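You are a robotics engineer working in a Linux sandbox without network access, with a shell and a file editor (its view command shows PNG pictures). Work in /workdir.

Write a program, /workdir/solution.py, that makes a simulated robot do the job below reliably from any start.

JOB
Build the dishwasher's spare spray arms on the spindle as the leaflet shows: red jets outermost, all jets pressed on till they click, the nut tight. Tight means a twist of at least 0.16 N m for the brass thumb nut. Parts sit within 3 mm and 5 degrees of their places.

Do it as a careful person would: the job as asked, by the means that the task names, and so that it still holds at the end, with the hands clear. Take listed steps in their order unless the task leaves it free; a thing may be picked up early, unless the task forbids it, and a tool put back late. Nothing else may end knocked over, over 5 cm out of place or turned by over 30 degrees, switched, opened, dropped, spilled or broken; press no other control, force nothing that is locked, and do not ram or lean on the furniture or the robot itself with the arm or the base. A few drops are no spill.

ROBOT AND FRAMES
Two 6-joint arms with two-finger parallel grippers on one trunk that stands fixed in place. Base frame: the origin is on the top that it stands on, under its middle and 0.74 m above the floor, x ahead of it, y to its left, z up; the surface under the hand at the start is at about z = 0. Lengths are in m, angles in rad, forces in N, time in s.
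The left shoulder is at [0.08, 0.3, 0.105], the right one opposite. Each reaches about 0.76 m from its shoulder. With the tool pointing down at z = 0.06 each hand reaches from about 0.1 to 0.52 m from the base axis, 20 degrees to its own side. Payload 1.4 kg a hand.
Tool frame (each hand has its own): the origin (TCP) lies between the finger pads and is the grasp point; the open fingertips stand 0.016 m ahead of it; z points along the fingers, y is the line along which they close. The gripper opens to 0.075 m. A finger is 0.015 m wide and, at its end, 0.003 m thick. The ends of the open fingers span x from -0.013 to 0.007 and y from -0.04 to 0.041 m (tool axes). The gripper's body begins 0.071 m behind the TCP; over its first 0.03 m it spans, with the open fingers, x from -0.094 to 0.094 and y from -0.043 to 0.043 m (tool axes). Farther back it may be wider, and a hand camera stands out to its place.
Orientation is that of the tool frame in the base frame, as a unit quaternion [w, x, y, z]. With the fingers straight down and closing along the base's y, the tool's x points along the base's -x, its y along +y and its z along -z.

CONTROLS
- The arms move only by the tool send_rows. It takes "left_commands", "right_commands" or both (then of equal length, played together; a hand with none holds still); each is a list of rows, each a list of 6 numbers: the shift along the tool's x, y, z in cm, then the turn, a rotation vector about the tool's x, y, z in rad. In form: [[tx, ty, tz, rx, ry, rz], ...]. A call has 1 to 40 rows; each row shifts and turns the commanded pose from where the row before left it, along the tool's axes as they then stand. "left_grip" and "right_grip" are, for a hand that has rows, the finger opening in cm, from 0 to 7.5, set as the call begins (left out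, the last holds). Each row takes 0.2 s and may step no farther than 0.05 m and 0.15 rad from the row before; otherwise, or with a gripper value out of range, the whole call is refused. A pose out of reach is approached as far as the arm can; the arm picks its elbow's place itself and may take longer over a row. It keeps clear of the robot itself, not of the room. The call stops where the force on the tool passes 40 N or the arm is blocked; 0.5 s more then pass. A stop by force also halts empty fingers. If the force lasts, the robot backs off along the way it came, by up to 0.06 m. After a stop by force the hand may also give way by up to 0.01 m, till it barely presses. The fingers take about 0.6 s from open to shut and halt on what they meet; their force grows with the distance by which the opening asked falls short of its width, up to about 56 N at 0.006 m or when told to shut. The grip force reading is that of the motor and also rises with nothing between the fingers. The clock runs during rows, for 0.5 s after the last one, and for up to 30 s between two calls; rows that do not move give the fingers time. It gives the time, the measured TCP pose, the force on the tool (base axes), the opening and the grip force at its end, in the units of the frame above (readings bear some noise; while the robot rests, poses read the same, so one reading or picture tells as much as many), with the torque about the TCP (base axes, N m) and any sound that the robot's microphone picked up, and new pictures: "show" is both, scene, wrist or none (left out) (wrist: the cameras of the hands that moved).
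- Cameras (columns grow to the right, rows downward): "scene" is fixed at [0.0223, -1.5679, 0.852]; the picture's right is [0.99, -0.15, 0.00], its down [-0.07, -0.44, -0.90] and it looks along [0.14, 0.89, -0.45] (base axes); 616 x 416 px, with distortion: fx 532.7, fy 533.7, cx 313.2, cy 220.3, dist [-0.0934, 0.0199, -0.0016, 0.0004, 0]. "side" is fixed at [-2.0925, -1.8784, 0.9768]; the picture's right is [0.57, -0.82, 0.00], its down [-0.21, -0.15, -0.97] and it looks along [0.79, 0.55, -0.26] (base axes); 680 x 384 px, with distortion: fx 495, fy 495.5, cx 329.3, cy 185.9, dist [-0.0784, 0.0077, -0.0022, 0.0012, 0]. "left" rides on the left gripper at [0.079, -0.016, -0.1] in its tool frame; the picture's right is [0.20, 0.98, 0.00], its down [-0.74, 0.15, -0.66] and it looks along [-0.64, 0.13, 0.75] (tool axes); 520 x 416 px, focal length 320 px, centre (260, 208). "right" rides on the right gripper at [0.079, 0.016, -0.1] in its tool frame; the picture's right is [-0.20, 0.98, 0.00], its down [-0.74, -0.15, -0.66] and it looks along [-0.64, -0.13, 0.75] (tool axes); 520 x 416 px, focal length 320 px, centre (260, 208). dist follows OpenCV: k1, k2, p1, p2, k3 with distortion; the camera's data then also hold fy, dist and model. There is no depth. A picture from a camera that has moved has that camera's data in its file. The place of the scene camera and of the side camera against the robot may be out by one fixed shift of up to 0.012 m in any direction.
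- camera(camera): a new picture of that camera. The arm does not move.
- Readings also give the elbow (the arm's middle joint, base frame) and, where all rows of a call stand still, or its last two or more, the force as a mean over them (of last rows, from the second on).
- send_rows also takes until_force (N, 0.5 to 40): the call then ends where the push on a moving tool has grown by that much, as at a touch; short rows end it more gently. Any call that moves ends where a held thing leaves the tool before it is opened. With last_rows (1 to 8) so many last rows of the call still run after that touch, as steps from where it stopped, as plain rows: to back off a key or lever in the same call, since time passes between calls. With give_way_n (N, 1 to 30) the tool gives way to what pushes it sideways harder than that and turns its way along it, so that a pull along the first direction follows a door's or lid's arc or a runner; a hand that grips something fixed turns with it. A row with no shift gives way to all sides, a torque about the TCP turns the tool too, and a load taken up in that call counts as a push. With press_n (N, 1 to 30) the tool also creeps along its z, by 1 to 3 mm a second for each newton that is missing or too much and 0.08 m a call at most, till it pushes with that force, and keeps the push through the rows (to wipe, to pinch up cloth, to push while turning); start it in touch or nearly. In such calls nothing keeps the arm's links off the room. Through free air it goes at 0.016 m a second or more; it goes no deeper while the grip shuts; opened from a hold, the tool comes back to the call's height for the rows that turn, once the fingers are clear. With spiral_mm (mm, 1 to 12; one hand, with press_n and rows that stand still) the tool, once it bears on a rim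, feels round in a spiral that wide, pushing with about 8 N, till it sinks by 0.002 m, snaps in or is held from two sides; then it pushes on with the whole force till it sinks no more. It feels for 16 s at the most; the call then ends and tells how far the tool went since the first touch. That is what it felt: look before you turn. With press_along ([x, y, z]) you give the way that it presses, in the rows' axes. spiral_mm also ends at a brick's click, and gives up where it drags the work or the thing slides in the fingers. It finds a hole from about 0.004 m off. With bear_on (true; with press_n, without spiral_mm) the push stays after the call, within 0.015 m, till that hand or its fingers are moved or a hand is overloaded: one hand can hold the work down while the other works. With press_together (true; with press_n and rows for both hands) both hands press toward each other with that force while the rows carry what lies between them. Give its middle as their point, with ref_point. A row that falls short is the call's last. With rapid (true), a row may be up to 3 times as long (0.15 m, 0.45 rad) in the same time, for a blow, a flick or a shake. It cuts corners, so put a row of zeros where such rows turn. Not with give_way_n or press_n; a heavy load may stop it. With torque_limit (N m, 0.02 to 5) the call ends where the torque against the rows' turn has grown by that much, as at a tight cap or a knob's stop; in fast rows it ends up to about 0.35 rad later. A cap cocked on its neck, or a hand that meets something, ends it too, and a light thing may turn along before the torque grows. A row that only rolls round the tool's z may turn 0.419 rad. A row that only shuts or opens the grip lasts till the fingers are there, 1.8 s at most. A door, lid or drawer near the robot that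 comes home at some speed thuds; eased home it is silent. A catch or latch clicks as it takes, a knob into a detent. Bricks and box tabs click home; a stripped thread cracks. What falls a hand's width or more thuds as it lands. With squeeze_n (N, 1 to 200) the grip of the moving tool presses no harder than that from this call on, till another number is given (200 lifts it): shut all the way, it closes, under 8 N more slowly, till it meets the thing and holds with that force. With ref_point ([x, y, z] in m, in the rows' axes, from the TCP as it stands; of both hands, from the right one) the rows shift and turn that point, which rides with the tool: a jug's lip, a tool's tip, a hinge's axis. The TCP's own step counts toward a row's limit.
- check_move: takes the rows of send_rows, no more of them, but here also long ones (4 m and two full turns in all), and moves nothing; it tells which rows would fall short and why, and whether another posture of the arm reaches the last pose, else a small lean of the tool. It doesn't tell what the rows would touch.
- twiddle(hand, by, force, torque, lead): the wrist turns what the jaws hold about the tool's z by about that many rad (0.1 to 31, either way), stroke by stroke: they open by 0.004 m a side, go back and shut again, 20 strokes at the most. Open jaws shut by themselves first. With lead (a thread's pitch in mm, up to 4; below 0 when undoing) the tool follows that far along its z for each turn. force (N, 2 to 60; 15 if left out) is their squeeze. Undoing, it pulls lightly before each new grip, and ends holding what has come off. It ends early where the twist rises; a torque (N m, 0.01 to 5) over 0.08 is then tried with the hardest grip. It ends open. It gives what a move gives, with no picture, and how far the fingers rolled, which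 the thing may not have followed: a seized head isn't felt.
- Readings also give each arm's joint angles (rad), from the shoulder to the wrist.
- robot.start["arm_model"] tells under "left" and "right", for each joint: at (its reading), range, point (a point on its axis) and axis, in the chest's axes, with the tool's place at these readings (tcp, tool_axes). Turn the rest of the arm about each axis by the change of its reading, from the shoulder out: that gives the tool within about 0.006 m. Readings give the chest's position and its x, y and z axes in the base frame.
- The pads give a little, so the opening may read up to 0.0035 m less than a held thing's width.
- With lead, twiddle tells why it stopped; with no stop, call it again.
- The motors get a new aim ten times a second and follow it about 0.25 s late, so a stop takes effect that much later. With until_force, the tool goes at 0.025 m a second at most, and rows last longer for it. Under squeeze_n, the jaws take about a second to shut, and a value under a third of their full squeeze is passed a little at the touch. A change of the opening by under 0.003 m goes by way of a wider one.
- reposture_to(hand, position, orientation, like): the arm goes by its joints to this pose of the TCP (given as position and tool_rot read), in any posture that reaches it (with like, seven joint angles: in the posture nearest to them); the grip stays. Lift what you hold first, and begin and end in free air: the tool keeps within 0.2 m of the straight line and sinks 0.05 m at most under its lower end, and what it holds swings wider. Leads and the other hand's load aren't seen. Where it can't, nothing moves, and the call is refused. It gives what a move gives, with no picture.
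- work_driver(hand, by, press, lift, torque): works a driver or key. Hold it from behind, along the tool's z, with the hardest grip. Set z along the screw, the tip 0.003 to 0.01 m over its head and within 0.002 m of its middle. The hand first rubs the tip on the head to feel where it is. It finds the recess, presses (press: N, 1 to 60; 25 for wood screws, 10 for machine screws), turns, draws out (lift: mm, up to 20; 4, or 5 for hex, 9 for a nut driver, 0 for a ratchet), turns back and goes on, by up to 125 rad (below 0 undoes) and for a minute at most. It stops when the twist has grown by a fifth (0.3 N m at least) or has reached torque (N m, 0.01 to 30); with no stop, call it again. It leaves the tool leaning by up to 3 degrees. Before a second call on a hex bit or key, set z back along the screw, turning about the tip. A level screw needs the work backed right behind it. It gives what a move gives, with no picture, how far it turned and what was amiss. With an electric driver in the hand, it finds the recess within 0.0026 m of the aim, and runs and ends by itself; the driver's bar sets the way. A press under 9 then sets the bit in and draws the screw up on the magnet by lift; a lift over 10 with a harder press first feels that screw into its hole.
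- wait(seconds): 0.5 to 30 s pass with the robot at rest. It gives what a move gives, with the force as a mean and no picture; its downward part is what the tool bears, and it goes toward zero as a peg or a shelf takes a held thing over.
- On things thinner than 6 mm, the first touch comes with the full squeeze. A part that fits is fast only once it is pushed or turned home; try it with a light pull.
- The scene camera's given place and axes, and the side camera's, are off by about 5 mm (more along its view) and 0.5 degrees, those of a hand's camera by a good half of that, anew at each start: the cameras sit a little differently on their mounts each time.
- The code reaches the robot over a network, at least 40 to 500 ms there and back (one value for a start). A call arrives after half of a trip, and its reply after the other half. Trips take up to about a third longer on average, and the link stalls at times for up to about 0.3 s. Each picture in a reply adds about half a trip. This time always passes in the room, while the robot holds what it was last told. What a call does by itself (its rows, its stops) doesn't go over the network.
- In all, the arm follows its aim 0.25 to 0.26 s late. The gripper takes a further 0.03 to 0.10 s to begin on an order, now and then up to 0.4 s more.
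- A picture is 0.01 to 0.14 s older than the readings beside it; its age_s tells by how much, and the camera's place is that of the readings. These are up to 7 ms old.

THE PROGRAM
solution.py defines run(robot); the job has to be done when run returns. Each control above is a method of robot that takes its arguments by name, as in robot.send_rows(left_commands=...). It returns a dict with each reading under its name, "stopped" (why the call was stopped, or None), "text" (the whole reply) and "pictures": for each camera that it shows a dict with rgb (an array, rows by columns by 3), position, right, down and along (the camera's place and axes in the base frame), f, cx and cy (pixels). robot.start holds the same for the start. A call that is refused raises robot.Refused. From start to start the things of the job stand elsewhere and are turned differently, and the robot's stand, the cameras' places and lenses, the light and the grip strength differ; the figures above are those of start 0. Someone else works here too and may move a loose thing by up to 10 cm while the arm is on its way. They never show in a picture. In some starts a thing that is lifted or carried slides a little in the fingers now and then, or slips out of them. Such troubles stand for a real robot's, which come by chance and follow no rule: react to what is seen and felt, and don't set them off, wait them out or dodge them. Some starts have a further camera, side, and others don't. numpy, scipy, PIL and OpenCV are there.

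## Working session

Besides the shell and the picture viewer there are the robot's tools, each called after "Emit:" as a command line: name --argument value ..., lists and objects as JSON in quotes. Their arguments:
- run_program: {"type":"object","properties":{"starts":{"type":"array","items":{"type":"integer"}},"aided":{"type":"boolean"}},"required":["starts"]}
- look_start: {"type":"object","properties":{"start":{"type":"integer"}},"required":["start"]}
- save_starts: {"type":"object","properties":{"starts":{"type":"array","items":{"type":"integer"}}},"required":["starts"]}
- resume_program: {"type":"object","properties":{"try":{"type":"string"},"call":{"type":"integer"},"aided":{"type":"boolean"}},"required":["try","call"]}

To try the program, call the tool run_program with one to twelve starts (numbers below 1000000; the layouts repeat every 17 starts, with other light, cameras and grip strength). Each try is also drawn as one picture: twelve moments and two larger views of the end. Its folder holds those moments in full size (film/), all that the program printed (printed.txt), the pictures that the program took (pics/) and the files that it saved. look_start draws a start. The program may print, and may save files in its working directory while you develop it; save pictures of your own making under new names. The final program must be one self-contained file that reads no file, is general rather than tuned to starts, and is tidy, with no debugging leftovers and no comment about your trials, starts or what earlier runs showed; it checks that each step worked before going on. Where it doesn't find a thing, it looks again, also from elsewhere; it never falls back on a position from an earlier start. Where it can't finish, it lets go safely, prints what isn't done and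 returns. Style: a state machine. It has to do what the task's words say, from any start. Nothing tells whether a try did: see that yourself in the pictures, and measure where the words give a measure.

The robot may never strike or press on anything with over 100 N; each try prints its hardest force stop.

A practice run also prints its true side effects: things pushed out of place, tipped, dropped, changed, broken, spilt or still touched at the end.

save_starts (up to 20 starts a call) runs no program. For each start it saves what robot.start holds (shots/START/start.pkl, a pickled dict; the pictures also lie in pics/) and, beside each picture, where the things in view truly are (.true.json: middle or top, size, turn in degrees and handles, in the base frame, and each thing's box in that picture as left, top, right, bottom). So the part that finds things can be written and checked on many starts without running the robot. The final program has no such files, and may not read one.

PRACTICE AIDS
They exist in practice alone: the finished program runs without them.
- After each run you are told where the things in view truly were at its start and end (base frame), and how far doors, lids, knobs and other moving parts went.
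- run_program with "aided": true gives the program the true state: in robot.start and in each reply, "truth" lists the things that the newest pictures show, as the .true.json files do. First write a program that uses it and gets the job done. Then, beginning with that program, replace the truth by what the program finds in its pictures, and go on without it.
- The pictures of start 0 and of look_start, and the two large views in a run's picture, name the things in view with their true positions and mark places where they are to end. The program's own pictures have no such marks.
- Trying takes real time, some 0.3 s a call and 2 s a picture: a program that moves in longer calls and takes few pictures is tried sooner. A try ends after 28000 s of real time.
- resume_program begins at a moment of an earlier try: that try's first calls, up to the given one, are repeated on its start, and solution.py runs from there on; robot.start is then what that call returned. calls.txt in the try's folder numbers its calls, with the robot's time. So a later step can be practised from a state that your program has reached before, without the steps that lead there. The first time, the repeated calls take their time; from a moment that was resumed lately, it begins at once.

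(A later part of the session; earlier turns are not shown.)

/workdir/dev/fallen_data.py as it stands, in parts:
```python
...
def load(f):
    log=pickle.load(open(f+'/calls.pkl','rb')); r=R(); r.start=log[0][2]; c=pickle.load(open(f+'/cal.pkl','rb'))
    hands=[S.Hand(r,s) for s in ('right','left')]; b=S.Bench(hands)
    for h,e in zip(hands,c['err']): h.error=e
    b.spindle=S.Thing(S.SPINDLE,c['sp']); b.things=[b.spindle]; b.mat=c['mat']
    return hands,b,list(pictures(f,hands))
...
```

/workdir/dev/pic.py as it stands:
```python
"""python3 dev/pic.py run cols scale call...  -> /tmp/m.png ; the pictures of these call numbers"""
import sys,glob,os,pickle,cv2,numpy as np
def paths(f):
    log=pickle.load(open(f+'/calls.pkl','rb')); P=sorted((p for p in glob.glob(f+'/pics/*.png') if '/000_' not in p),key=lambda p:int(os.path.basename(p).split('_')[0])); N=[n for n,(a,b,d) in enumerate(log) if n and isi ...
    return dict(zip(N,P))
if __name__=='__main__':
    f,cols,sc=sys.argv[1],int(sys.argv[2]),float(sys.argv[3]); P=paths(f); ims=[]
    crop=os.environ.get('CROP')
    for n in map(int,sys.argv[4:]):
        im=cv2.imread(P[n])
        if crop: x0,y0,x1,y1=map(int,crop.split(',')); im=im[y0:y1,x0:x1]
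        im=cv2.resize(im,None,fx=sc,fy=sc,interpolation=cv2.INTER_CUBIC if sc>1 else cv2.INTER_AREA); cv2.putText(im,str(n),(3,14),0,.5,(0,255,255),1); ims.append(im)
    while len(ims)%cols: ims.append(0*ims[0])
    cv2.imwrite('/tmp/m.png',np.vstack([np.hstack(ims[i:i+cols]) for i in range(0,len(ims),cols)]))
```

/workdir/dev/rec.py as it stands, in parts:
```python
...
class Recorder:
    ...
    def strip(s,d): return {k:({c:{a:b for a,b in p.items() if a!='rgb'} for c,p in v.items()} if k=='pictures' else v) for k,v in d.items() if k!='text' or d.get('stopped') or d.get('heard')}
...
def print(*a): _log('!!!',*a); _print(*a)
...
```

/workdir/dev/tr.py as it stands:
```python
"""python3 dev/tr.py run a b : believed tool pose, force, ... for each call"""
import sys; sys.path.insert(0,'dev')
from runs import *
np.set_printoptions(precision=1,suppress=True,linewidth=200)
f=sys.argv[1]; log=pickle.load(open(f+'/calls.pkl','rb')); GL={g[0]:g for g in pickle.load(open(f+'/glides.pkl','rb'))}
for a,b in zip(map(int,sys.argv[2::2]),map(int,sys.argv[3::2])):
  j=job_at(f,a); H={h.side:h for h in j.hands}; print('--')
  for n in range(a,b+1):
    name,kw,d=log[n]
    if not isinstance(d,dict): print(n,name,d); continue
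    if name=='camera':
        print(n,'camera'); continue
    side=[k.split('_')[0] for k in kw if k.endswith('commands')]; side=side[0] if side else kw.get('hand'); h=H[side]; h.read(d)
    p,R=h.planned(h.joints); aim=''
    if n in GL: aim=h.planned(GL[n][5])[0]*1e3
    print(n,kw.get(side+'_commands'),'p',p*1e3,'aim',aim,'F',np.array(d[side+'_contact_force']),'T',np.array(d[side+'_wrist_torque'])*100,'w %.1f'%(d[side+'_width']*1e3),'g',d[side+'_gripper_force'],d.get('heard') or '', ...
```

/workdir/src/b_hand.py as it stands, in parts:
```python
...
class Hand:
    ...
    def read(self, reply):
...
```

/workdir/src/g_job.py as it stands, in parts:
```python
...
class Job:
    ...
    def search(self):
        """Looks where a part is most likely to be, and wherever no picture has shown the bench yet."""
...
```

```bash
cd /workdir; cat dev/ev_press.py | head -60; sed -n '356,385p' runs/036_start65/log.txt | cut -c1-200
```

```text
import sys,re,numpy as np,pickle
np.set_printoptions(precision=1,suppress=True,linewidth=200)
V=lambda s:np.array([float(x) for x in s.split()])
for f in sys.argv[1:]:
    txt=open(f+'/log.txt').read()
    for m in re.finditer(r'held #(\d+) shift (.*?) foot .*true-believed \[(.*?)\] tilt (\d+).*\n\s+goal shift \[(.*?)\] true-goal \[(.*?)\]\n#(\d+) .*PRESS\n((?:[ !].*\n)*)',txt):
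        e=V(m[3])-V(m[6]); fail="didn't click" in m[8]; h=re.search(r'#(\d+) HEARD snap',m[8]); s=re.findall(r'settle #(\d+)',m[8])
        k=int(h[1])-int(s[0]) if h and s else -1
        p=re.findall(r'plan (\w+) .*? (left|right) cost .*? tilt (\S+)',txt[:m.start()])[-1]
        if fail or k>4: print(f[-7:],m[1],p,'FAIL' if fail else 'late %d'%k,'err',e,'held',V(m[3]),'tilt',m[4],'goal shift',V(m[5]),'true-goal',V(m[6]))
      look #596 spindle [] arms [] new [('yellow rinse jet', array([242.8,  94.6,  18. ]))]
#596 t=1570 cpu=124 CHOOSE
   plan yellow rinse jet right cost 0.8 tilt 0.45 open 28 at [242.8  94.6  18. ] yaw 68 -> [450.6 -54.7  92. ] 
#596 t=1570 cpu=125 FETCH
      settle #601 z 65 miss [-0.5 -1.  -2.1] sag [ -2. -10.  -5.  -3.  -4.  -2.]
      look #602 spindle [] arms [] new []
    true-believed [-1.4  0.2  0.4] tilt 0 yaw 130.0
#602 t=1583 cpu=127 GRASP
      settle #604 z 37 miss [0.3 0.8 3.5] sag [-3.  8.  1. -6. -2.  2.]
      settle #605 z 25 miss [-0.  -0.4  0. ] sag [-3.  8.  1. -7. -3.  3.]
      held #607 shift [-2.7  0.9 -2.8] foot [ 2.   0.8 18.9] w 12.4 true-believed [-0.4 -0.5 -0.5] tilt 1 yaw 132.0
#607 t=1598 cpu=127 CARRY
      settle #612 z 134 miss [ 0.1 -0.  -4.4] sag [-1. -9.  1. -5.  3.  0.]
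      look #613 spindle [(array([-0.5,  0.3]), 0.84)] arms [('thin', 6.4, [(-174.0, 0)])] new []
      held #613 shift [ 0.  -0.7 -0.2] foot [ 2.   0.1 18.7] w 12.3 true-believed [-1.7  0.7 -0.3] tilt 1 yaw 65.0
      goal shift [ 0.9 -0.5  1.2] true-goal [-1.6  0.2 -1.2]
#613 t=1614 cpu=128 PRESS
      settle #614 z 122 miss [ 0.  -0.1 -0.9] sag [ -1. -11.   2.  -7.   4.   0.]
      #616 HEARD snap STOP None
      #617 HEARD pop STOP None
      look #620 spindle [] arms [('thin', 4.5, [(-175.0, 0)])] new []
#620 t=1630 cpu=128 CHOOSE
   plan yellow rinse jet right cost 2.3 tilt 0.72 open 28 at [ 549.  -295.3   15.2] yaw 68 -> [501.4 -51.3  92. ] 
#620 t=1630 cpu=129 FETCH
      settle #623 z 61 miss [-0.2 -2.7 -0.8] sag [ 1. -3. -4.  1. -7. -1.]
      look #624 spindle [] arms [] new []
    true-believed [-1.7  0.1  0.3] tilt 0 yaw 107.0
#624 t=1641 cpu=130 GRASP
      settle #626 z 33 miss [ 0.6 -0.   1.8] sag [  0.  10.  -3.  -1. -11.  -3.]
      settle #627 z 21 miss [-0.1  0.1  0.6] sag [  1.  10.  -2.  -2. -10.  -1.]
```

```bash
cd /workdir; grep -h "HEARD" runs/03[3-6]*/log.txt | sed 's/.*HEARD //; s/STOP.*//' | sort | uniq -c; grep -c "pop" runs/03[3-6]*/log.txt | grep -v ":0"; python3 dev/tr.py runs/036_start65 612 620; python3 - <<'E'
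import pickle
log=pickle.load(open('/workdir/runs/036_start65/calls.pkl','rb'))
print(log[617][2]['text'])
for n in (613,620):
    print([(t['name'],t['centre'],t['tilt']) for t in log[n][2]['truth'] if 'rinse' in t['name']])
last=[d for a,b,d in log if isinstance(d,dict) and d.get('truth')][-1]
print([(t['name'],t['centre'],t['tilt']) for t in last['truth']])
E
```

```text
     10 None 
      4 pop 
    283 snap 
      4 thud 
runs/033_start51/log.txt:1
runs/033_start56/log.txt:1
runs/033_start59/log.txt:1
runs/036_start65/log.txt:1
--
612 15 p [444.4 -55.7 129.8] aim [444.2 -55.5 133.9] F [4.9 4.3 2.1] T [ 2.  7. -4.] w 12.3 g 52.5  
613 camera
614 17 p [446.5 -54.1 121.3] aim [446.3 -53.8 122. ] F [ 1.1  0.1 -0.3] T [ 4.  4. -2.] w 12.3 g 53.1  
615 12 p [446.9 -54.7 110.3] aim [446.3 -53.8 109. ] F [6.2 4.2 3.5] T [-7.  4. -2.] w 12.3 g 53.1  
616 7 p [446.4 -54.8 109.1] aim [446.3 -53.8 105. ] F [2.  1.4 1.2] T [-2.  4.  0.] w 12.3 g 53.4 snap 
617 3 p [446.4 -54.9 109.4] aim [446.2 -54.7 109. ] F [ 1.7  1.1 -0.3] T [4. 8. 3.] w 12.3 g 53.1 pop 
618 4 p [446.4 -54.9 109.5] aim  F [ 0.9  0.3 -0.6] T [2. 6. 2.] w 28.7 g 0.1  
619 14 p [447.6 -55.  166.8] aim [446.2 -54.7 159. ] F [-2.5 -1.9 -2.1] T [8. 1. 0.] w 28.7 g 0.0  
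620 camera
clock: 1624.9
left_position: [0.1879, 0.4609, 0.1735]
left_tool_rot: [0.064, -0.433, 0.899, 0.031]
left_contact_force: [0.1, -0.4, -0.1]
left_wrist_torque: [-0.01, 0.0, 0.0]
left_width: 0.0746
left_gripper_force: 0.0
left_joint angles: [-0.899, -0.194, 0.0, 1.792, 1.403, 1.571, -0.002]
left_elbow: [0.0414, 0.2733, 0.3646]
right_position: [0.4486, -0.0555, 0.1081]
right_tool_rot: [0.221, -0.002, 0.975, 0.009]
right_contact_force: [1.7, 1.1, -0.3]
right_wrist_torque: [0.04, 0.08, 0.03]
right_width: 0.0123
right_gripper_force: 53.1
right_joint angles: [0.595, 0.518, 0.0, 1.248, 0.99, 1.799, 0.546]
right_elbow: [0.1846, -0.2126, 0.3349]
right joints allow a turn about the tool's z of: [1.396, -2.618]
chest position: [-0.0, 0.0002, 0.105]
chest axes: [[1.0, 0.0, 0.0], [0.0, 1.0, 0.0], [0.0, 0.0, 1.0]]
heard: pop
[('thin rinse arm', [0.389, -0.06, 0.09], 0), ('rinse jet', [0.547, -0.295, 0.008], 0), ('rinse jet', [0.278, -0.071, 0.101], 0), ('rinse jet', [0.449, -0.055, 0.118], 1), ('rinse jet', [0.328, -0.066, 0.101], 0)]
[('thin rinse arm', [0.389, -0.06, 0.09], 0), ('rinse jet', [0.547, -0.295, 0.008], 0), ('rinse jet', [0.277, -0.069, 0.101], 0), ('rinse jet', [0.451, -0.055, 0.101], 0), ('rinse jet', [0.327, -0.065, 0.101], 0)]
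[('slide ring', [0.389, -0.06, 0.034], 0), ('wide wash arm', [0.389, -0.06, 0.051], 0), ('spacer bush', [0.389, -0.06, 0.072], 0), ('thin rinse arm', [0.389, -0.06, 0.09], 0), ('brass thumb nut', [0.389, -0.06, 0.107], 0), ('wash jet', [0.388, -0.005, 0.064], 0), ('wash jet', [0.389, -0.153, 0.064], 0), ('wash jet', [0.389, -0.115, 0.064], 0), ('wash jet', [0.388, 0.033, 0.064], 0), ('drive jet', [0.388, 0.071, 0.064], 0), ('drive jet', [0.39, -0.191, 0.064], 0), ('rinse jet', [0.501, -0.059, 0.101], 0), ('rinse jet', [0.277, -0.06, 0.101], 0), ('rinse jet', [0.451, -0.059, 0.101], 0), ('rinse jet', [0.327, -0.06, 0.101], 0), ('top rail', [0.369, 0.495, 0.009], 0)]
```

```bash
cd /workdir; for s in 51 56 59; do echo == $s; grep -B8 -A6 "HEARD pop" runs/033_start$s/log.txt | cut -c1-200; done; python3 - <<'E'
import pickle,glob,collections
c=collections.Counter()
for f in sorted(glob.glob('/workdir/runs/0*/calls.pkl')):
    try: log=pickle.load(open(f,'rb'))
    except Exception as e: continue
    for n,x in enumerate(log):
        d=x[-1] if isinstance(x,(tuple,list)) else x
        if isinstance(d,dict) and d.get('heard'):
            c[str(d['heard'])]+=1
            if 'pop' in str(d['heard']): print(f,n,d['heard'])
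print(c)
E
```

```text
== 51
#463 t=1387 cpu=104 CARRY
      settle #467 z 96 miss [-0.3 -1.  -2.1] sag [ 3. -2. -2. -2.  1.  2.]
      look #468 spindle [(array([0.3, 0.6]), 0.88)] arms [] new []
      held #468 shift [ 0.  -0.1  0.1] foot [-3.  -0.4 16.4] w 16.6 true-believed [-1.5  0.9 -1.1] tilt 0 yaw -30.0
      goal shift [ 4.   0.7 -0.4] true-goal [0.1 0.4 0.4]
#468 t=1396 cpu=105 PRESS
      settle #471 z 83 miss [-0.2  0.1 -1.7] sag [ 1. -2. -6.  1.  4. -5.]
      #475 HEARD snap STOP None
      #476 HEARD pop STOP None
      look #479 spindle [(array([0.3, 0.4]), 0.83)] arms [('wide', 98.0, [(-83.0, 0)])] new []
#479 t=1426 cpu=106 CHOOSE
   plan red drive jet left cost 0.9 tilt 0.00 open 32 at [472.7 142.7  17.6] yaw 436 -> [190.2  44.8   3. ] aside
#479 t=1426 cpu=107 FETCH
      settle #484 z 64 miss [ 0.1 -1.4 -0.1] sag [-2.  1. -4.  5.  2.  1.]
      look #485 spindle [] arms [] new []
== 56
#529 t=1365 cpu=102 CARRY
      settle #534 z 133 miss [-1.2  0.4 -1.5] sag [-0. -7. -2. -3.  3.  4.]
      look #535 spindle [] arms [('thin', -0.5, [(-179.0, 0)]), ('wide', 271.2, [(91.0, 0)])] new []
      held #535 shift [-0.   0.2  0.1] foot [ 0.1 -0.2 17.6] w 12.2 true-believed [ 0.4 -0.7 -1. ] tilt 0 yaw 21.0
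      goal shift [-0.5  0.1 -0.6] true-goal [ 0.2 -0.8  0.6]
#535 t=1378 cpu=102 PRESS
      settle #536 z 119 miss [ 0.5 -0.   1.6] sag [ 1. -7.  2. -6.  4.  4.]
      #538 HEARD snap STOP None
      #539 HEARD pop STOP None
      look #542 spindle [(array([-2.2,  0.2]), 0.65)] arms [('thin', 0.6, [(-180.0, 0)]), ('wide', 270.8, [(91.0, 0)])] new []
#542 t=1394 cpu=103 CHOOSE
   plan yellow rinse jet right cost 0.8 tilt 0.45 open 28 at [237.3 169.5  18.2] yaw 68 -> [450.3 -60.3  92. ] 
#542 t=1394 cpu=104 FETCH
      settle #545 z 65 miss [ 1.3 -0.7 -0.9] sag [ 2. -4.  0. -2. -2. -5.]
      look #546 spindle [] arms [] new []
== 59
#580 t=1498 cpu=116 CARRY
      settle #585 z 133 miss [-0.4  1.  -1.7] sag [  0. -12.   0.  -4.   5.   5.]
      look #586 spindle [] arms [('thin', 2.1, [(-179.0, 0)])] new []
      held #586 shift [-0.   0.2  0.1] foot [ 2.1  0.4 18.1] w 12.2 true-believed [-1.2 -1.1 -0.3] tilt 0 yaw -173.0
      goal shift [ 0.2 -0.5  0.3] true-goal [-1.6 -1.2 -0.3]
#586 t=1514 cpu=117 PRESS
      settle #587 z 120 miss [-0.4  0.1 -1.1] sag [  0. -12.  -3.  -2.   5.   4.]
      #592 HEARD snap STOP None
      #593 HEARD pop STOP None
      look #596 spindle [] arms [('thin', 1.7, [(-179.0, 0)])] new []
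#596 t=1538 cpu=117 CHOOSE
   plan yellow rinse jet right cost 0.9 tilt 0.30 open 28 at [458.9 -43.5  17.8] yaw 7 -> [ 451.5 -158.6   92. ] 
#596 t=1538 cpu=118 FETCH
      settle #599 z 65 miss [-0.  -1.1 -0.7] sag [-0. -4. -7.  2. -2.  5.]
      look #600 spindle [] arms [] new []
/workdir/runs/027_start23/calls.pkl 417 pop
/workdir/runs/029_start32/calls.pkl 194 pop
/workdir/runs/033_start51/calls.pkl 476 pop
/workdir/runs/033_start56/calls.pkl 539 pop
/workdir/runs/033_start59/calls.pkl 593 pop
/workdir/runs/036_start65/calls.pkl 617 pop
Counter({'snap': 633, 'pop': 6, 'thud': 5})
```

```bash
cd /workdir; cat > dev/ev_tips.py <<'E'
"""fingertip height above the jet's foot against how the pressing went"""
import sys,re,numpy as np
np.set_printoptions(precision=1,suppress=True,linewidth=200)
V=lambda s:np.array([float(x) for x in s.split()])
R=[]
for f in sys.argv[1:]:
    txt=open(f+'/log.txt').read()
    for m in re.finditer(r'held #(\d+) shift (.*?) foot \[(.*?)\] .*true-believed \[(.*?)\] tilt (\d+).*\n\s+goal shift \[(.*?)\] true-goal \[(.*?)\]\n#(\d+) .*PRESS\n((?:[ !].*\n)*)',txt):
        e=V(m[4])-V(m[7]); b=m[9]; fail="didn't click" in b; h=re.search(r'#(\d+) HEARD snap',b); s=re.findall(r'settle #(\d+)',b)
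        k=int(h[1])-int(s[0]) if h and s else -1
        p=re.findall(r'plan (\w+) .*? (left|right) cost .*? tilt (\S+)',txt[:m.start()])[-1]; t=float(p[2]); ft=V(m[3])
        g=re.findall(r'settle #\d+ z \d+ miss \[(.*?)\].*\n\s+held #\d+ shift (.*?) foot',txt[:m.start()][txt[:m.start()].rfind('GRASP'):])
        tip=min((ft[0]-c)*np.sin(t)+(ft[2]-16)*np.cos(t) for c in (5,-4))
        sh=V(g[0][1].strip('[]')) if g and 'None' not in g[0][1] else np.full(3,np.nan)
        R.append((tip,f[5:],m[1],p,'FAIL' if fail else 'POP' if 'pop' in b else 'k%d'%k,e,V(g[0][0])[2] if g else 0,sh[0]*np.sin(t)+sh[2]*np.cos(t),V(m[4])[2]))
R.sort(key=lambda r:r[0])
for r in R:
    if r[0]<2 or r[4] in('FAIL','POP'): print('%.1f'%r[0],*r[1:6],'miss %.1f shift %.1f truez %.1f'%r[6:])
T=np.array([r[0] for r in R]); print(len(T),np.percentile(T,[1,5,25,50,75,95,99]))
for a,b in zip([-9,1,2,3,4,5,6,7],[1,2,3,4,5,6,7,99]):
    S=[r for r in R if a<=r[0]<b]; print(a,b,len(S),'fail',sum(r[4]=='FAIL' for r in S),'pop',sum(r[4]=='POP' for r in S),'late',sum(r[4][0]=='k' and int(r[4][1:])>4 for r in S))
print('shift mean/sd',np.nanmean([r[7] for r in R]),np.nanstd([r[7] for r in R]),'miss',np.mean([r[6] for r in R]),np.std([r[6] for r in R]))
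E
python3 dev/ev_tips.py runs/03[3-6]_* 2>&1 | cut -c1-150
```

```text
-1.5 036_start64 367 ('red', 'right', '0.15') k2 [-0.4  0.5 -2.1] miss -3.5 shift -2.4 truez -1.5
-0.6 033_start53 437 ('yellow', 'left', '0.45') FAIL [0.1 0.9 0.2] miss -4.3 shift -1.1 truez -0.7
-0.6 033_start53 469 ('yellow', 'left', '0.45') FAIL [0.3 0.  0.2] miss -4.3 shift -1.1 truez -1.0
-0.6 033_start56 318 ('red', 'right', '0.30') FAIL [-0.4 -0.1 -1.7] miss -3.2 shift -2.0 truez -1.0
-0.6 033_start56 347 ('red', 'right', '0.30') FAIL [-0.2  1.1 -1.5] miss -3.2 shift -2.0 truez -0.7
-0.5 036_start65 471 ('yellow', 'right', '0.45') FAIL [-0.5  0.   0.7] miss -2.5 shift -2.8 truez 0.1
-0.5 036_start65 442 ('yellow', 'right', '0.45') FAIL [-1.   0.1  0.8] miss -2.5 shift -2.8 truez 0.2
-0.3 036_start65 529 ('yellow', 'right', '0.45') FAIL [-0.5  0.5  0.8] miss -2.0 shift -2.8 truez -0.1
-0.3 036_start65 559 ('yellow', 'right', '0.45') FAIL [-0.6 -0.3  1.5] miss -2.0 shift -2.8 truez 0.5
-0.0 036_start70 504 ('yellow', 'right', '0.72') FAIL [ 0.3  1.3 -0.4] miss -5.5 shift 0.3 truez 0.2
0.0 036_start70 534 ('yellow', 'right', '0.72') FAIL [-1.3  1.2 -0.6] miss -5.5 shift 0.3 truez -0.6
0.1 033_start56 535 ('yellow', 'right', '0.30') POP [ 0.2  0.1 -1.6] miss -3.2 shift -1.5 truez -1.0
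0.2 036_start41 319 ('blue', 'right', '0.30') FAIL [-0.4 -1.5  0.2] miss -3.3 shift -1.3 truez 0.7
0.2 036_start41 349 ('blue', 'right', '0.30') FAIL [-1.7 -1.8  0.4] miss -3.3 shift -1.3 truez 1.0
0.3 033_start51 439 ('blue', 'right', '0.00') FAIL [-0.4  0.5 -1.6] miss -1.7 shift -2.4 truez -1.3
0.4 033_start51 545 ('red', 'right', '0.15') k16 [ 0.4 -0.2 -1.1] miss -2.0 shift -2.2 truez -0.6
0.4 033_start51 468 ('blue', 'right', '0.00') POP [-1.6  0.5 -1.5] miss -1.7 shift -2.4 truez -1.1
0.6 033_start59 586 ('yellow', 'right', '0.45') POP [0.4 0.1 0. ] miss -1.4 shift -2.9 truez -0.3
0.9 035_start5 445 ('red', 'right', '0.30') k3 [-1.6 -0.3 -0.4] miss -2.9 shift -0.9 truez -0.2
1.0 036_start77 381 ('red', 'right', '0.45') k10 [ 0.6 -0.1 -1.6] miss -2.3 shift -1.7 truez -0.4
1.0 033_start40 441 ('yellow', 'right', '0.15') k2 [-1.   0.3 -0.3] miss -2.0 shift -1.4 truez 0.1
1.1 036_start65 613 ('yellow', 'right', '0.45') POP [-0.1  0.5  0.9] miss 0.0 shift -3.7 truez -0.3
1.2 033_start53 254 ('blue', 'left', '0.30') k2 [ 0.2  0.8 -0.6] miss -2.4 shift -1.2 truez -0.7
1.3 036_start79 215 ('blue', 'right', '0.15') k2 [-0.4 -0.1 -0.5] miss -2.1 shift -1.2 truez -0.3
1.3 033_start40 325 ('red', 'right', '0.30') k4 [ 0.8 -0.2 -1.6] miss -2.4 shift -1.1 truez -0.4
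1.3 033_start51 365 ('blue', 'right', '0.00') k2 [-0.5 -0.7 -1.6] miss 0.2 shift -2.9 truez -1.5
1.3 033_start53 603 ('yellow', 'right', '0.72') k4 [ 1.3 -0.6 -2.7] miss -1.2 shift -1.3 truez -2.7
1.3 033_start58 328 ('blue', 'right', '0.30') k9 [ 0.3 -1.7 -0.9] miss -2.2 shift -1.4 truez -1.1
1.3 033_start58 478 ('yellow', 'left', '0.45') k2 [-0.2  0.2  0.5] miss -2.5 shift -0.8 truez -0.6
1.4 033_start56 217 ('blue', 'right', '0.30') k1 [-0.8  0.4 -0.8] miss -2.2 shift -1.2 truez 0.0
1.5 036_start54 314 ('blue', 'right', '0.00') k4 [ 0.3  0.2 -2.2] miss -1.5 shift -1.4 truez -2.2
1.8 033_start59 296 ('blue', 'right', '0.15') k2 [-0.8 -1.   0.4] miss -2.5 shift nan truez 0.4
1.8 035_start26 464 ('red', 'left', '0.30') k3 [-0.1  1.  -0.4] miss -2.1 shift -0.8 truez 0.3
1.8 033_start56 426 ('red', 'left', '0.15') k3 [-1.7  1.3 -1.1] miss -2.3 shift -0.6 truez -0.4
1.8 033_start33 486 ('yellow', 'left', '0.45') k2 [-2.2 -1.   2. ] miss -2.3 shift -0.9 truez 1.3
1.9 033_start32 545 ('yellow', 'left', '0.45') k4 [-0.6  0.6 -0.3] miss -1.2 shift -1.6 truez -0.4
1.9 033_start58 360 ('red', 'right', '0.30') k3 [ 0.3 -0.4 -0.9] miss -1.5 shift -1.4 truez -0.6
2.0 035_start5 617 ('yellow', 'right', '0.45') k2 [-0.9  1.   1.4] miss -2.6 shift -0.4 truez 0.6
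2.9 036_start72 264 ('blue', 'right', '0.15') FAIL [ 0.  -0.6 -0.4] miss -0.6 shift -1.0 truez -0.7
2.9 036_start64 284 ('blue', 'left', '0.30') FAIL [-0.6  1.6 -0.7] miss -1.2 shift -0.6 truez -0.4
3.2 033_start51 314 ('blue', 'right', '0.00') FAIL [0.8 1.3 0.3] miss -1.0 shift -0.1 truez 1.0
3.3 033_start51 285 ('blue', 'right', '0.00') FAIL [0.1 1.1 0.3] miss -1.0 shift -0.1 truez 0.1
3.5 033_start52 302 ('blue', 'right', '0.15') FAIL [-0.8  0.7 -1.2] miss -0.6 shift -0.6 truez -1.3
3.6 033_start32 454 ('yellow', 'left', '0.80') FAIL [ 0.9 -0.9  0.1] miss -0.7 shift -1.0 truez 0.1
3.6 033_start32 484 ('yellow', 'left', '0.80') FAIL [  3.3 -24.2   0.2] miss -0.7 shift -1.0 truez 0.2
3.6 033_start59 233 ('blue', 'right', '0.30') FAIL [ 0.7 -0.6 -1.1] miss -0.5 shift -0.6 truez -0.5
3.8 035_start47 382 ('blue', 'left', '0.45') FAIL [ 0.2  0.9 -0.5] miss -1.0 shift nan truez -0.1
3.9 035_start26 700 ('yellow', 'right', '0.60') FAIL [ 0.7  0.9 -0.1] miss -0.7 shift -0.4 truez -0.3
3.9 033_start40 144 ('blue', 'right', '0.00') FAIL [ 1.3  0.  -1.2] miss 0.2 shift -0.6 truez -0.5
4.7 036_start65 175 ('blue', 'left', '0.30') FAIL [-0.1 -0.2 -0.7] miss 0.4 shift -0.5 truez -0.6
4.8 035_start1 294 ('blue', 'right', '0.30') FAIL [-0.3 -0.3  0.1] miss -0.4 shift 0.3 truez 0.0
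4.9 035_start1 324 ('blue', 'right', '0.30') FAIL [ 0.4  0.1 -0.6] miss -0.4 shift 0.3 truez -0.1
5.0 033_start51 198 ('blue', 'left', '0.30') FAIL [ 0.4  1.3 -0. ] miss 0.2 shift -0.1 truez -0.0
5.5 035_start20 653 ('yellow', 'right', '0.30') FAIL [1.3 1.3 0. ] miss 0.8 shift -0.3 truez -1.1
5.5 033_start40 267 ('blue', 'left', '0.60') FAIL [ 1.7  0.7 -1.1] miss -3.1 shift 0.7 truez -0.5
5.6 036_start54 232 ('blue', 'right', '0.15') FAIL [-0.6 -0.3 -0.3] miss 0.8 shift 0.2 truez -0.5
7.9 033_start58 534 ('yellow', 'left', '0.00') FAIL [2.  1.3 6. ] miss -1.2 shift 1.8 truez 5.9
14.8 035_start47 695 ('yellow', 'right', '0.45') FAIL [-0.1  1.3 10.5] miss -0.6 shift 4.0 truez 9.9
316 [-0.6  0.4  2.7  3.7  4.7  6.2  7.9]
-9 1 20 fail 13 pop 3 late 2
1 2 18 fail 0 pop 1 late 1
2 3 64 fail 2 pop 0 late 2
3 4 88 fail 9 pop 0 late 8
4 5 72 fail 3 pop 0 late 3
5 6 35 fail 4 pop 0 late 1
6 7 7 fail 0 pop 0 late 0
7 99 12 fail 2 pop 0 late 1
shift mean/sd -0.6518619356477653 0.893359848033205 miss -0.5920886075949366 1.1632155093801915
```

```bash
cd /workdir; sed -n '170,200p;420,445p' runs/036_start66/log.txt | cut -c1-200; sed -n 1,75p src/e_bench.py; grep -n "def strike_off" -A8 src/e_bench.py
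```

```text
!!! the red drive jet doesn't lie as it seemed to
    true-believed [-0.8 -0.   0.5] tilt 0 yaw -115.0
#279 t=794 cpu=93 CHOOSE
   plan red drive jet left cost 0.7 tilt 0.00 open 32 at [356.1 431.7  17.6] yaw 292 -> [340.3 221.2  56. ] 
#279 t=794 cpu=93 FETCH
      settle #283 z 64 miss [-0.6 -1.5 -1.9] sag [-3. -2. -1. -1.  3. -3.]
      look #284 spindle [] arms [] new []
    true-believed [-0.1  0.2  1. ] tilt 0 yaw 11.0
#284 t=808 cpu=95 GRASP
      settle #285 z 36 miss [ 1.3 -0.2  2.8] sag [-3.  1.  3. -4.  4. -4.]
      settle #286 z 23 miss [-0.5 -1.   0.1] sag [-5.  3.  1. -4.  5. -6.]
      held #288 shift [-0.5 -0.  -0.6] foot [ 0.3 -0.  20.4] w 16.8 true-believed [-0.5  1.4  1.6] tilt 0 yaw 13.0
#288 t=820 cpu=95 CARRY
      settle #292 z 100 miss [-0.2  1.1 -0.5] sag [-2.  0. -0. -4. -1.  3.]
      look #293 spindle [] arms [('wide', 269.5, [(-90.0, 0)])] new [('red drive jet', array([377.5, 249.2,  18. ]))]
      held #293 shift [-0. -0. -0.] foot [ 0.3 -0.  20.4] w 16.8 true-believed [-0.3  1.3  0.1] tilt 1 yaw -10.0
      goal shift [-2.  -0.3  0.1] true-goal [ 0.2  0.1 -0.1]
#293 t=831 cpu=96 PRESS
      settle #295 z 88 miss [ 0.4  0.3 -0.1] sag [-0. -0.  1. -1. -5.  6.]
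      #297 HEARD snap STOP None
      look #301 spindle [(array([-1.2,  0.1]), 0.81)] arms [('wide', 270.6, [(-89.0, 0)])] new []
#301 t=853 cpu=96 CHOOSE
   plan red drive jet left cost 1.3 tilt 0.30 open 32 at [377.3 249.3  18. ] yaw 292 -> [340.8 -40.8  56. ] 
#301 t=853 cpu=98 FETCH
      settle #304 z 65 miss [-0.3 -0.3  0.8] sag [-3.  2.  0. -1. -5.  4.]
      look #305 spindle [] arms [('wide', 271.5, [(-89.0, 0)])] new []
    true-believed [-0.5  0.6  0.5] tilt 0 yaw -115.0
#305 t=863 cpu=99 GRASP
      settle #306 z 37 miss [-0.6 -0.4  0.5] sag [-5.  3.  0. -3. -8.  3.]
      settle #307 z 25 miss [-0.5 -0.4 -0.5] sag [-6.  2.  1. -4. -8.  2.]
      held #309 shift [-0.6 -0.1 -0.7] foot [ 2.6 -0.1 20.2] w 16.8 true-believed [-1.2  0.8  0.1] tilt 0 yaw -115.0
      settle #639 z 120 miss [-0.3 -0.4 -1.8] sag [  6.  25. -25.  25.  10.  -4.]
      regrip #639 z 97.9 [ 0.3 -0.3  4.1] twist before [0.09, 0.01, 0.0] w 0.0454
#643 t=2009 cpu=141 CHECK_STACK
      look #644 spindle [(array([ 0.2, -1.8]), 0.72)] arms [('thin', -85.4, [(-86.0, 0)])] new []
#644 t=2009 cpu=142 CHOOSE
#644 t=2009 cpu=142 INSPECT
#644 t=2009 cpu=142 TURN_ARM
      settle #650 z 131 miss [ 1.5  0.4 -1.3] sag [ 3. -9. -3. -1. -1. -8.]
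      look #651 spindle [] arms [('thin', -85.7, [(-86.0, 0)]), ('wide', 276.0, [(-90.0, 0)])] new []
      settle #652 z 101 miss [-0.3 -0.3 -0.1] sag [  1. -11.  -0.  -3.  -3. -10.]
      settle #655 z 101 miss [ 0.3 -1.8  2.5] sag [-4.  6. -5. -0.  5.  6.]
      look #658 spindle [] arms [('thin', -40.9, [(-42.0, 0)])] new []
#658 t=2061 cpu=143 CHOOSE
#658 t=2061 cpu=143 INSPECT
#658 t=2061 cpu=143 TURN_ARM
      settle #661 z 131 miss [-0.1  0.1 -0.7] sag [-3. -0. -2. -2. -0. -3.]
      look #662 spindle [(array([-0.6,  0.9]), 0.64)] arms [('thin', -41.8, [(-42.0, 0)]), ('wide', 269.7, [(-90.0, 0)])] new []
      settle #663 z 101 miss [-0.4  0.1  0.7] sag [-5. -0.  0. -5. -5. -6.]
      settle #666 z 101 miss [ 0.2  0.1 -0.9] sag [ 2. -3. -6.  2.  5.  5.]
      look #669 spindle [(array([-0.6, -0.1]), 0.63)] arms [('thin', -0.9, [(-1.0, 0)]), ('wide', 270.3, [(-90.0, 0)])] new []
#669 t=2095 cpu=145 CHOOSE
#669 t=2095 cpu=145 INSPECT
!!! done


# ---------------------------------------------------------------------------- the map of the bench

# The work place, measured from the spindle: the leaflet on its easel, the wall, and the
# stretch of bench between the neighbouring kits.
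LEAFLET_FOOT, LEAFLET_HALF_WIDTH, LEAFLET_HEIGHT, LEAFLET_LEAN = 0.149, 0.213, 0.27, np.radians(29)
WALL = 0.355
OWN_STRETCH = (-0.535, 0.385)
# Their room, as blocks that are open to the back: front, right, left, height and lean of the front.
NEIGHBOURS = ((-0.18, 0.395, 9, 0.07, 0), (-0.14, 0.57, 9, 0.14, 0), (0.149, 0.51, 9, 0.27, LEAFLET_LEAN),
              (-0.3, -9, -0.56, 0.12, 0), (0.06, -9, -0.58, 0.27, LEAFLET_LEAN))
BENCH_GRID = np.array(list(product(np.arange(-0.36, 0.34, 0.02), np.arange(-0.52, 0.38, 0.02), [0.015])))
MAT_GRID = np.stack(np.meshgrid(np.arange(-125, 126), np.arange(-225, 226), 0, indexing="ij"), -1)[:, :, 0] * 0.002
PIXELS = 320                     # about the focal length: turns bearings into pixels


@dataclass(eq=False)
class Sighting:
    """The middle of a thing's top (or a point `lift` above it) in one picture."""
    kind: Kind
    hand: Hand
    joints: np.ndarray
    bearing: np.ndarray
    quality: float
    yaw: float = 0.0
    lift: float = 0.0

    @classmethod
    def of(cls, shot, kind, pixel, quality, yaw=0.0, lift=0.0):
        return cls(kind, shot.hand, shot.joints, (pixel - shot.centre) / shot.focal, quality, yaw, lift)

    def at_height(self, z):
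        place, axes = self.hand.camera(self.joints)
        ray = axes @ [*self.bearing, 1]
        return place + ray * (z - place[2]) / min(ray[2], -1e-3)


@dataclass(eq=False)
class Thing:
    """A loose part, or the spindle."""
    kind: Kind
    top: np.ndarray
    yaw: float = 0.0
    sightings: list = field(default_factory=list)
    misses: int = 0

    @property
    def foot(self):
        return self.top - self.kind.height * UP

    @property
    def middle(self):
        return self.top - self.kind.height / 2 * UP

    @property
    def attitude(self):
        """Where the part's own top points."""
        if not self.kind.fallen:
            return UP
        return level(self.yaw) if self.kind is ON_SIDE[self.kind.fallen] else -UP

    @property
    def present(self):
        return self.misses < min(2, len(self.sightings))

    @property
    def score(self):
        return sum(sighting.quality for sighting in self.sightings)

    def seen_in(self, joints):
        return any(sighting.joints is joints for sighting in self.sightings)

    def shows_at(self, shot, pixel):
        return np.linalg.norm(shot.at_height(pixel, self.top[2]) - self.top) < 0.004
136:    def strike_off(self, thing):
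137-        """A thing is gone from its place, and so are any doubles of it."""
138-        for other in self.things:
139-            if other.overlaps(thing) and other is not self.spindle:
140-                other.misses = np.inf
141-
142-    def missing(self, kind):
143-        """How many of this kind are still to be built in."""
144-        return kind.count - (self.stack + list(self.jets.values())).count(kind)
```

```bash
cd /workdir; n=$(grep -n "START_NUT" runs/036_start66/log.txt | head -1 | cut -d: -f1); sed -n "$((n-8)),423p" runs/036_start66/log.txt | cut -c1-200
```

```text
      settle #503 z 37 miss [0.8 0.8 2. ] sag [-4. -1.  4. -7.  1. -4.]
      settle #506 z 25 miss [ 0.2 -0.7 -1.1] sag [ 2. -2. -4. -0.  1. -2.]
      held #508 shift [-0.2  0.1 -0.2] foot [ 6.6  0.1 20.2] w 30.7 true-believed [-1.5 -1.3  0.6] tilt 0 yaw -33.0
#508 t=1467 cpu=138 CARRY
      settle #513 z 144 miss [ 0.3 -0.5 -5.8] sag [ -0. -20.  -5.  -8. -14.  -6.]
      look #514 spindle [(array([ 0.8, -4.7]), 0.72)] arms [('thin', 0.5, [(0.0, 0)])] new []
      held #514 shift [-0.1  0.  -0.1] foot [ 6.5  0.1 20.2] w 30.7 true-believed [-0.9  1.9 -0. ] tilt 1 yaw 64.0
      goal shift [ 0.3 -1.3 -2.1] 
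#514 t=1483 cpu=139 START_NUT
      settle #516 z 133 miss [0.6 0.1 1.8] sag [ -1. -19.  -0.  -9. -14.  -5.]
      nutfoot #518 [-1.4  2.3  9.3]
      nutfoot #519 [-0.7  1.4 10. ]
      settle #524 z 126 miss [-0.3  0.   2.8] sag [-1.  7. -4.  1.  2. -2.]
      regrip #524 z 104.0 [0.1 3.  9.6] twist before [0.01, -0.01, -0.05] w 0.0454
      settle #529 z 125 miss [-0.1  0.2  2.2] sag [ -0.  10. -10.   5.  -1.  -5.]
      regrip #529 z 103.7 [0.2 0.7 5.4] twist before [0.04, 0.0, 0.01] w 0.0453
      settle #534 z 125 miss [-1.   0.4  2.5] sag [ 0. 11. -8.  4.  0. -7.]
      regrip #534 z 103.4 [-0.2  0.7  4.1] twist before [0.03, 0.0, 0.0] w 0.0455
      settle #539 z 125 miss [-1.8  0.   0.1] sag [ -1.   9. -12.   9.   3.  -5.]
      regrip #539 z 103.1 [0.4 0.3 4.2] twist before [0.04, 0.0, 0.01] w 0.0453
      settle #544 z 125 miss [-0.2  0.3  2.8] sag [  4.  13. -10.   7.   3.  -5.]
      regrip #544 z 102.8 [ 0.2 -0.1  4.3] twist before [0.01, -0.05, -0.06] w 0.0455
      settle #549 z 124 miss [0.1 0.1 0.7] sag [  3.  11. -13.  11.  -2.  -9.]
      regrip #549 z 102.5 [0.2 0.3 3.9] twist before [-0.01, 0.06, -0.06] w 0.0454
      settle #554 z 124 miss [-0.6  0.2  2.1] sag [  1.  15. -18.  14.   6.  -5.]
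      regrip #554 z 102.2 [0.1 0.4 4.1] twist before [0.1, 0.01, 0.05] w 0.0456
      settle #559 z 124 miss [0.1 0.6 2.3] sag [  3.  13. -11.  13.   7.  -1.]
      regrip #559 z 101.9 [-0.2  0.8  4.7] twist before [0.01, 0.02, -0.02] w 0.0455
      settle #564 z 123 miss [-0.6  0.7  0.8] sag [  3.  14. -18.  13.   7.  -2.]
      regrip #564 z 101.5 [-0.2  0.1  5.6] twist before [0.05, 0.0, 0.02] w 0.0456
      settle #569 z 123 miss [-0.6  0.6  2. ] sag [  1.  16. -18.  16.   6.  -8.]
      regrip #569 z 101.2 [-0.2 -0.   4.2] twist before [0.09, 0.04, 0.02] w 0.0454
      settle #574 z 123 miss [0.6 0.  2.5] sag [  4.  17. -19.  13.   8.   1.]
      regrip #574 z 100.9 [0.2 0.  3.9] twist before [0.11, 0.03, 0.05] w 0.0454
      settle #579 z 122 miss [ 0.3 -0.1  2.4] sag [  3.  16. -18.  17.   7.  -6.]
      regrip #579 z 100.6 [0.2 0.1 4.2] twist before [0.05, 0.04, 0.03] w 0.0455
      settle #584 z 122 miss [ 1.4 -1.1  2. ] sag [  4.  17. -20.  15.   7.  -1.]
      regrip #584 z 100.3 [0.6 0.5 4.8] twist before [0.09, -0.02, 0.01] w 0.0453
      settle #589 z 122 miss [-1.3  0.3  2.7] sag [  4.  20. -25.  21.   5.  -8.]
      regrip #589 z 100.0 [-0.5 -0.5  4.1] twist before [0.0, 0.0, -0.03] w 0.0456
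      settle #594 z 121 miss [-0.8 -0.3 -0.6] sag [  3.  20. -25.  25.   6.  -7.]
      regrip #594 z 99.7 [ 0.2 -0.6  4. ] twist before [0.09, 0.0, 0.04] w 0.0456
      settle #599 z 121 miss [-0.   0.3  1.5] sag [  4.  21. -25.  25.   9.  -7.]
      regrip #599 z 99.4 [0.6 0.7 4.4] twist before [0.08, -0.03, 0.03] w 0.0459
      settle #604 z 121 miss [-0.5  0.7 -0. ] sag [  3.  24. -25.  25.   9.  -5.]
      regrip #604 z 99.0 [-0.1 -0.3  3.9] twist before [0.04, 0.05, 0.03] w 0.0456
      settle #609 z 120 miss [-0.7 -0.1  1.8] sag [  6.  23. -25.  25.   7.   1.]
      regrip #609 z 98.7 [ 0.2 -0.4  4.4] twist before [0.06, -0.03, 0.0] w 0.0454
      settle #614 z 120 miss [ 0.8 -1.1  1.4] sag [  6.  25. -25.  25.  10.  -2.]
      regrip #614 z 98.4 [0.3 1.2 4.5] twist before [0.1, 0.0, 0.02] w 0.0454
      settle #619 z 120 miss [-1.3  0.4 -1.2] sag [  5.  25. -25.  25.   8.  -7.]
      regrip #619 z 98.1 [ 0.2 -0.1  4.3] twist before [-0.03, -0.01, -0.01] w 0.0456
      settle #624 z 120 miss [ 0.2  0.3 -2.3] sag [  5.  24. -25.  25.  10.  -6.]
      regrip #624 z 97.9 [ 0.7 -0.4  4. ] twist before [0.08, -0.02, -0.01] w 0.0454
      settle #629 z 120 miss [-0.4 -0.4 -0.8] sag [  6.  25. -25.  25.  10.  -6.]
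      regrip #629 z 97.9 [-0.3 -0.2  3.8] twist before [0.07, 0.01, 0.01] w 0.0454
      settle #634 z 120 miss [-0.2  0.  -1.1] sag [  6.  24. -25.  25.  14.  -2.]
      regrip #634 z 97.9 [0.  0.4 4. ] twist before [0.08, 0.01, 0.02] w 0.0457
#635 t=1984 cpu=141 TIGHTEN
      settle #639 z 120 miss [-0.3 -0.4 -1.8] sag [  6.  25. -25.  25.  10.  -4.]
      regrip #639 z 97.9 [ 0.3 -0.3  4.1] twist before [0.09, 0.01, 0.0] w 0.0454
#643 t=2009 cpu=141 CHECK_STACK
      look #644 spindle [(array([ 0.2, -1.8]), 0.72)] arms [('thin', -85.4, [(-86.0, 0)])] new []
```

```bash
cd /workdir; grep "plan brass" runs/036_start66/log.txt; python3 dev/tr.py runs/036_start66 513 535 620 643 | cut -c1-170; ls runs/036_start66 runs/036_start66/film; python3 dev/pic.py runs/036_start66 2 1 514 644
```

```text
   plan brass thumb nut right cost 1.1 tilt 0.60 open 45 at [ 389.6 -244.5   17.8] yaw 7 -> [339.3  90.2 100. ] 
--
513 15 p [341.1  84.1 138.9] aim [340.9  84.4 144.4] F [ 0.9  0.8 -2.5] T [-2. -3. -3.] w 30.7 g 53.1  
514 camera
515 17 p [340.7  85.1 133.9] aim [341.   84.1 133.1] F [-1.3 -2.3 -4.2] T [-1. -7. -3.] w 30.7 g 53.0  
516 15 p [341.7  84.3 135.2] aim [341.   84.1 133.1] F [-0.5 -0.5 -2.2] T [ 1. -6. -2.] w 30.7 g 52.6  
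517 12 p [340.1  84.9 127.8] aim [341.   84.1 120.1] F [3.8 2.8 2.7] T [-13.  12.   4.] w 30.7 g 52.7  
518 15 p [331.9  89.6 127. ] aim  F [-2.6 -7.7 -2.4] T [-38.   5.  16.] w 30.6 g 51.9  
519 11 p [332.6  88.8 128.2] aim [332.1  89.4 139.2] F [-2.4 -5.7 -9.6] T [ 20. -18.  -6.] w 30.0 g 51.5  
520 5 p [332.2  88.9 127.9] aim [332.1  89.4 127.2] F [2.8 6.7 2. ] T [-10.   3.  -6.] w 30.0 g 51.9  
521 17 p [341.1  86.5 135. ] aim  F [-7.4 -5.3 -4.4] T [ 1. -6. -9.] w 45.4 g 0.1  
522 15 p [339.4  86.8 134.4] aim [340.3  84.7 125.7] F [-0.7 -1.1 -1.5] T [-1. -4.  2.] w 45.4 g 0.0  
523 15 p [340.4  84.8 131.2] aim [340.3  84.7 125.7] F [-2.3 -0.9 -1.2] T [ 1. -1. -5.] w 45.4 g 0.0  
524 15 p [340.3  84.6 128.3] aim [340.3  84.7 125.7] F [0.2 1.  0.8] T [-6.  8. -2.] w 45.4 g 0.1  
525 20 p [331.9  89.5 127.9] aim  F [-1.9 -7.3  0.1] T [-26.   1.  15.] w 30.5 g 31.3  
526 18 p [341.1  84.2 130.6] aim  F [-6.8 -5.7 -4.1] T [ -3.  -4. -11.] w 45.3 g 0.0  
527 15 p [339.5  85.4 132.6] aim [340.3  84.7 125.4] F [-1.9 -2.  -1.7] T [ 0.  2. -6.] w 45.3 g 0.1  
528 15 p [339.8  85.5 132.5] aim [340.3  84.7 125.4] F [-6.3 -5.7 -3.5] T [4. 0. 1.] w 45.3 g 0.1  
529 15 p [340.3  84.8 127.4] aim [340.3  84.7 125.4] F [-3.4 -2.4 -2.3] T [ 2. -2.  1.] w 45.3 g 0.0  
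530 20 p [332.2  89.8 127.1] aim  F [-3.1 -7.7 -0.4] T [-32.  -1.  16.] w 30.3 g 30.7  
531 18 p [340.8  84.2 128.9] aim  F [-7.7 -6.8 -4.6] T [  2.  -5. -10.] w 45.5 g 0.0  
532 16 p [340.5  85.4 135. ] aim [340.3  84.7 125.1] F [-4.3 -4.1 -1.7] T [ -1.  -6. -10.] w 45.5 g 0.1  
533 15 p [339.5  85.6 130.5] aim [340.3  84.7 125.1] F [-4.2 -5.2 -2.8] T [3. 0. 0.] w 45.5 g 0.1  
534 15 p [339.4  85.1 127.3] aim [340.3  84.7 125.1] F [-5.6 -5.4 -3. ] T [ 3. -5. -1.] w 45.5 g 0.1  
535 20 p [331.9  89.6 127.1] aim  F [-2.  -7.7  0.3] T [-37.  -1.  10.] w 30.5 g 31.0  
--
620 20 p [332.4  89.9 118.2] aim  F [-2.4 -7.8 -0.4] T [-22.  -7.   9.] w 30.9 g 30.1  
621 18 p [341.2  83.  123.1] aim  F [-7.6 -5.1 -3.8] T [-1. -7. -7.] w 45.4 g 0.0  
622 16 p [339.9  85.7 130.4] aim [340.3  84.7 119.5] F [-3.  -1.2 -1.7] T [-1.  4. -3.] w 45.4 g 0.0  
623 15 p [338.9  85.1 122.9] aim [340.3  84.7 119.5] F [-5.7 -5.8 -3.8] T [ 8. -2. -1.] w 45.4 g 0.1  
624 15 p [340.   85.4 116.9] aim [340.3  84.7 119.5] F [-2.4 -2.2 -1.8] T [3. 5. 1.] w 45.4 g 0.0  
625 20 p [331.5  89.4 116.3] aim  F [-2.5 -8.1 -0.2] T [-25.  -9.  12.] w 30.7 g 31.6  
626 18 p [340.2  83.3 123. ] aim  F [-7.7 -6.  -3.8] T [-1. -7. -9.] w 45.4 g 0.1  
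627 16 p [341.2  86.8 132. ] aim [340.3  84.7 119.5] F [-1.9 -1.7 -0.1] T [ 0. -1. -4.] w 45.4 g 0.0  
628 15 p [338.7  85.1 123.2] aim [340.3  84.7 119.5] F [-4.8 -4.7 -2.8] T [7. 1. 1.] w 45.4 g 0.0  
629 15 p [339.4  84.7 118.4] aim [340.3  84.7 119.5] F [-0.4 -1.8  0.4] T [2. 0. 3.] w 45.4 g 0.1  
630 20 p [331.7  89.7 117.7] aim  F [-2.3 -7.7 -0.5] T [-38.  -1.  14.] w 30.4 g 31.9  
631 18 p [340.6  83.8 123.1] aim  F [-7.8 -5.6 -3.5] T [ 1. -5. -9.] w 45.7 g 0.1  
632 16 p [340.2  86.1 128.6] aim [340.3  84.7 119.5] F [0.9 2.1 0.7] T [-3.  4.  0.] w 45.7 g 0.0  
633 15 p [338.6  84.7 123.6] aim [340.3  84.7 119.5] F [-4.7 -5.3 -1.5] T [8. 1. 2.] w 45.7 g 0.1  
634 15 p [339.4  85.2 118.1] aim [340.3  84.7 119.5] F [-1.9 -2.  -1. ] T [5. 7. 0.] w 45.7 g 0.1  
635 20 p [331.6  89.2 115.3] aim  F [-1.9 -7.8 -0.3] T [-29.   7.  48.] w 30.8 g 30.6  
636 18 p [340.7  83.1 123.2] aim  F [-6.4 -5.4 -3.2] T [  1.  -8. -11.] w 45.4 g 0.1  
637 16 p [340.1  85.6 129.8] aim [340.3  84.7 119.5] F [-3.8 -3.7 -2.2] T [ 4. -1. -2.] w 45.4 g 0.0  
638 15 p [339.1  85.4 122.4] aim [340.3  84.7 119.5] F [-3.1 -2.5 -0.9] T [9. 1. 0.] w 45.4 g 0.1  
639 15 p [339.4  84.7 117.5] aim [340.3  84.7 119.5] F [-2.  -2.6 -0.6] T [ 4. -3. -1.] w 45.4 g 0.0  
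640 6 p [339.2  84.7 117.6] aim  F [2.5 1.9 2.4] T [-2. 11.  6.] w 30.6 g 53.2  
641 3 p [339.   84.6 118.2] aim  F [9.2 6.6 2.2] T [-25.  44.  61.] w 30.6 g 53.0  
642 4 p [337.9  84.5 120.4] aim  F [ 3.2  3.  -0.5] T [ 0.  2. 13.] w 45.5 g 0.1  
643 14 p [338.9  85.2 183.6] aim [340.   84.6 169.5] F [-3.1 -3.2 -1.6] T [ 5. -5.  1.] w 45.5 g 0.0  
runs/036_start66:
calls.pkl
calls.txt
film
film.png
glides.pkl
job_081.pkl
job_104.pkl
job_107.pkl
job_112.pkl
job_115.pkl
job_135.pkl
job_159.pkl
job_184.pkl
job_209.pkl
job_233.pkl
job_253.pkl
job_275.pkl
job_279.pkl
job_301.pkl
job_322.pkl
job_334.pkl
job_359.pkl
job_383.pkl
job_406.pkl
job_431.pkl
job_452.pkl
job_475.pkl
job_486.pkl
job_496.pkl
job_644.pkl
job_658.pkl
job_669.pkl
links.pkl
log.txt
pics
printed.txt
solution.py

runs/036_start66/film:
00_0s.png
01_54s.png
02_92s.png
03_190s.png
04_315s.png
05_500s.png
06_699s.png
07_968s.png
08_1201s.png
09_1483s.png
10_1738s.png
11_2101s.png
```

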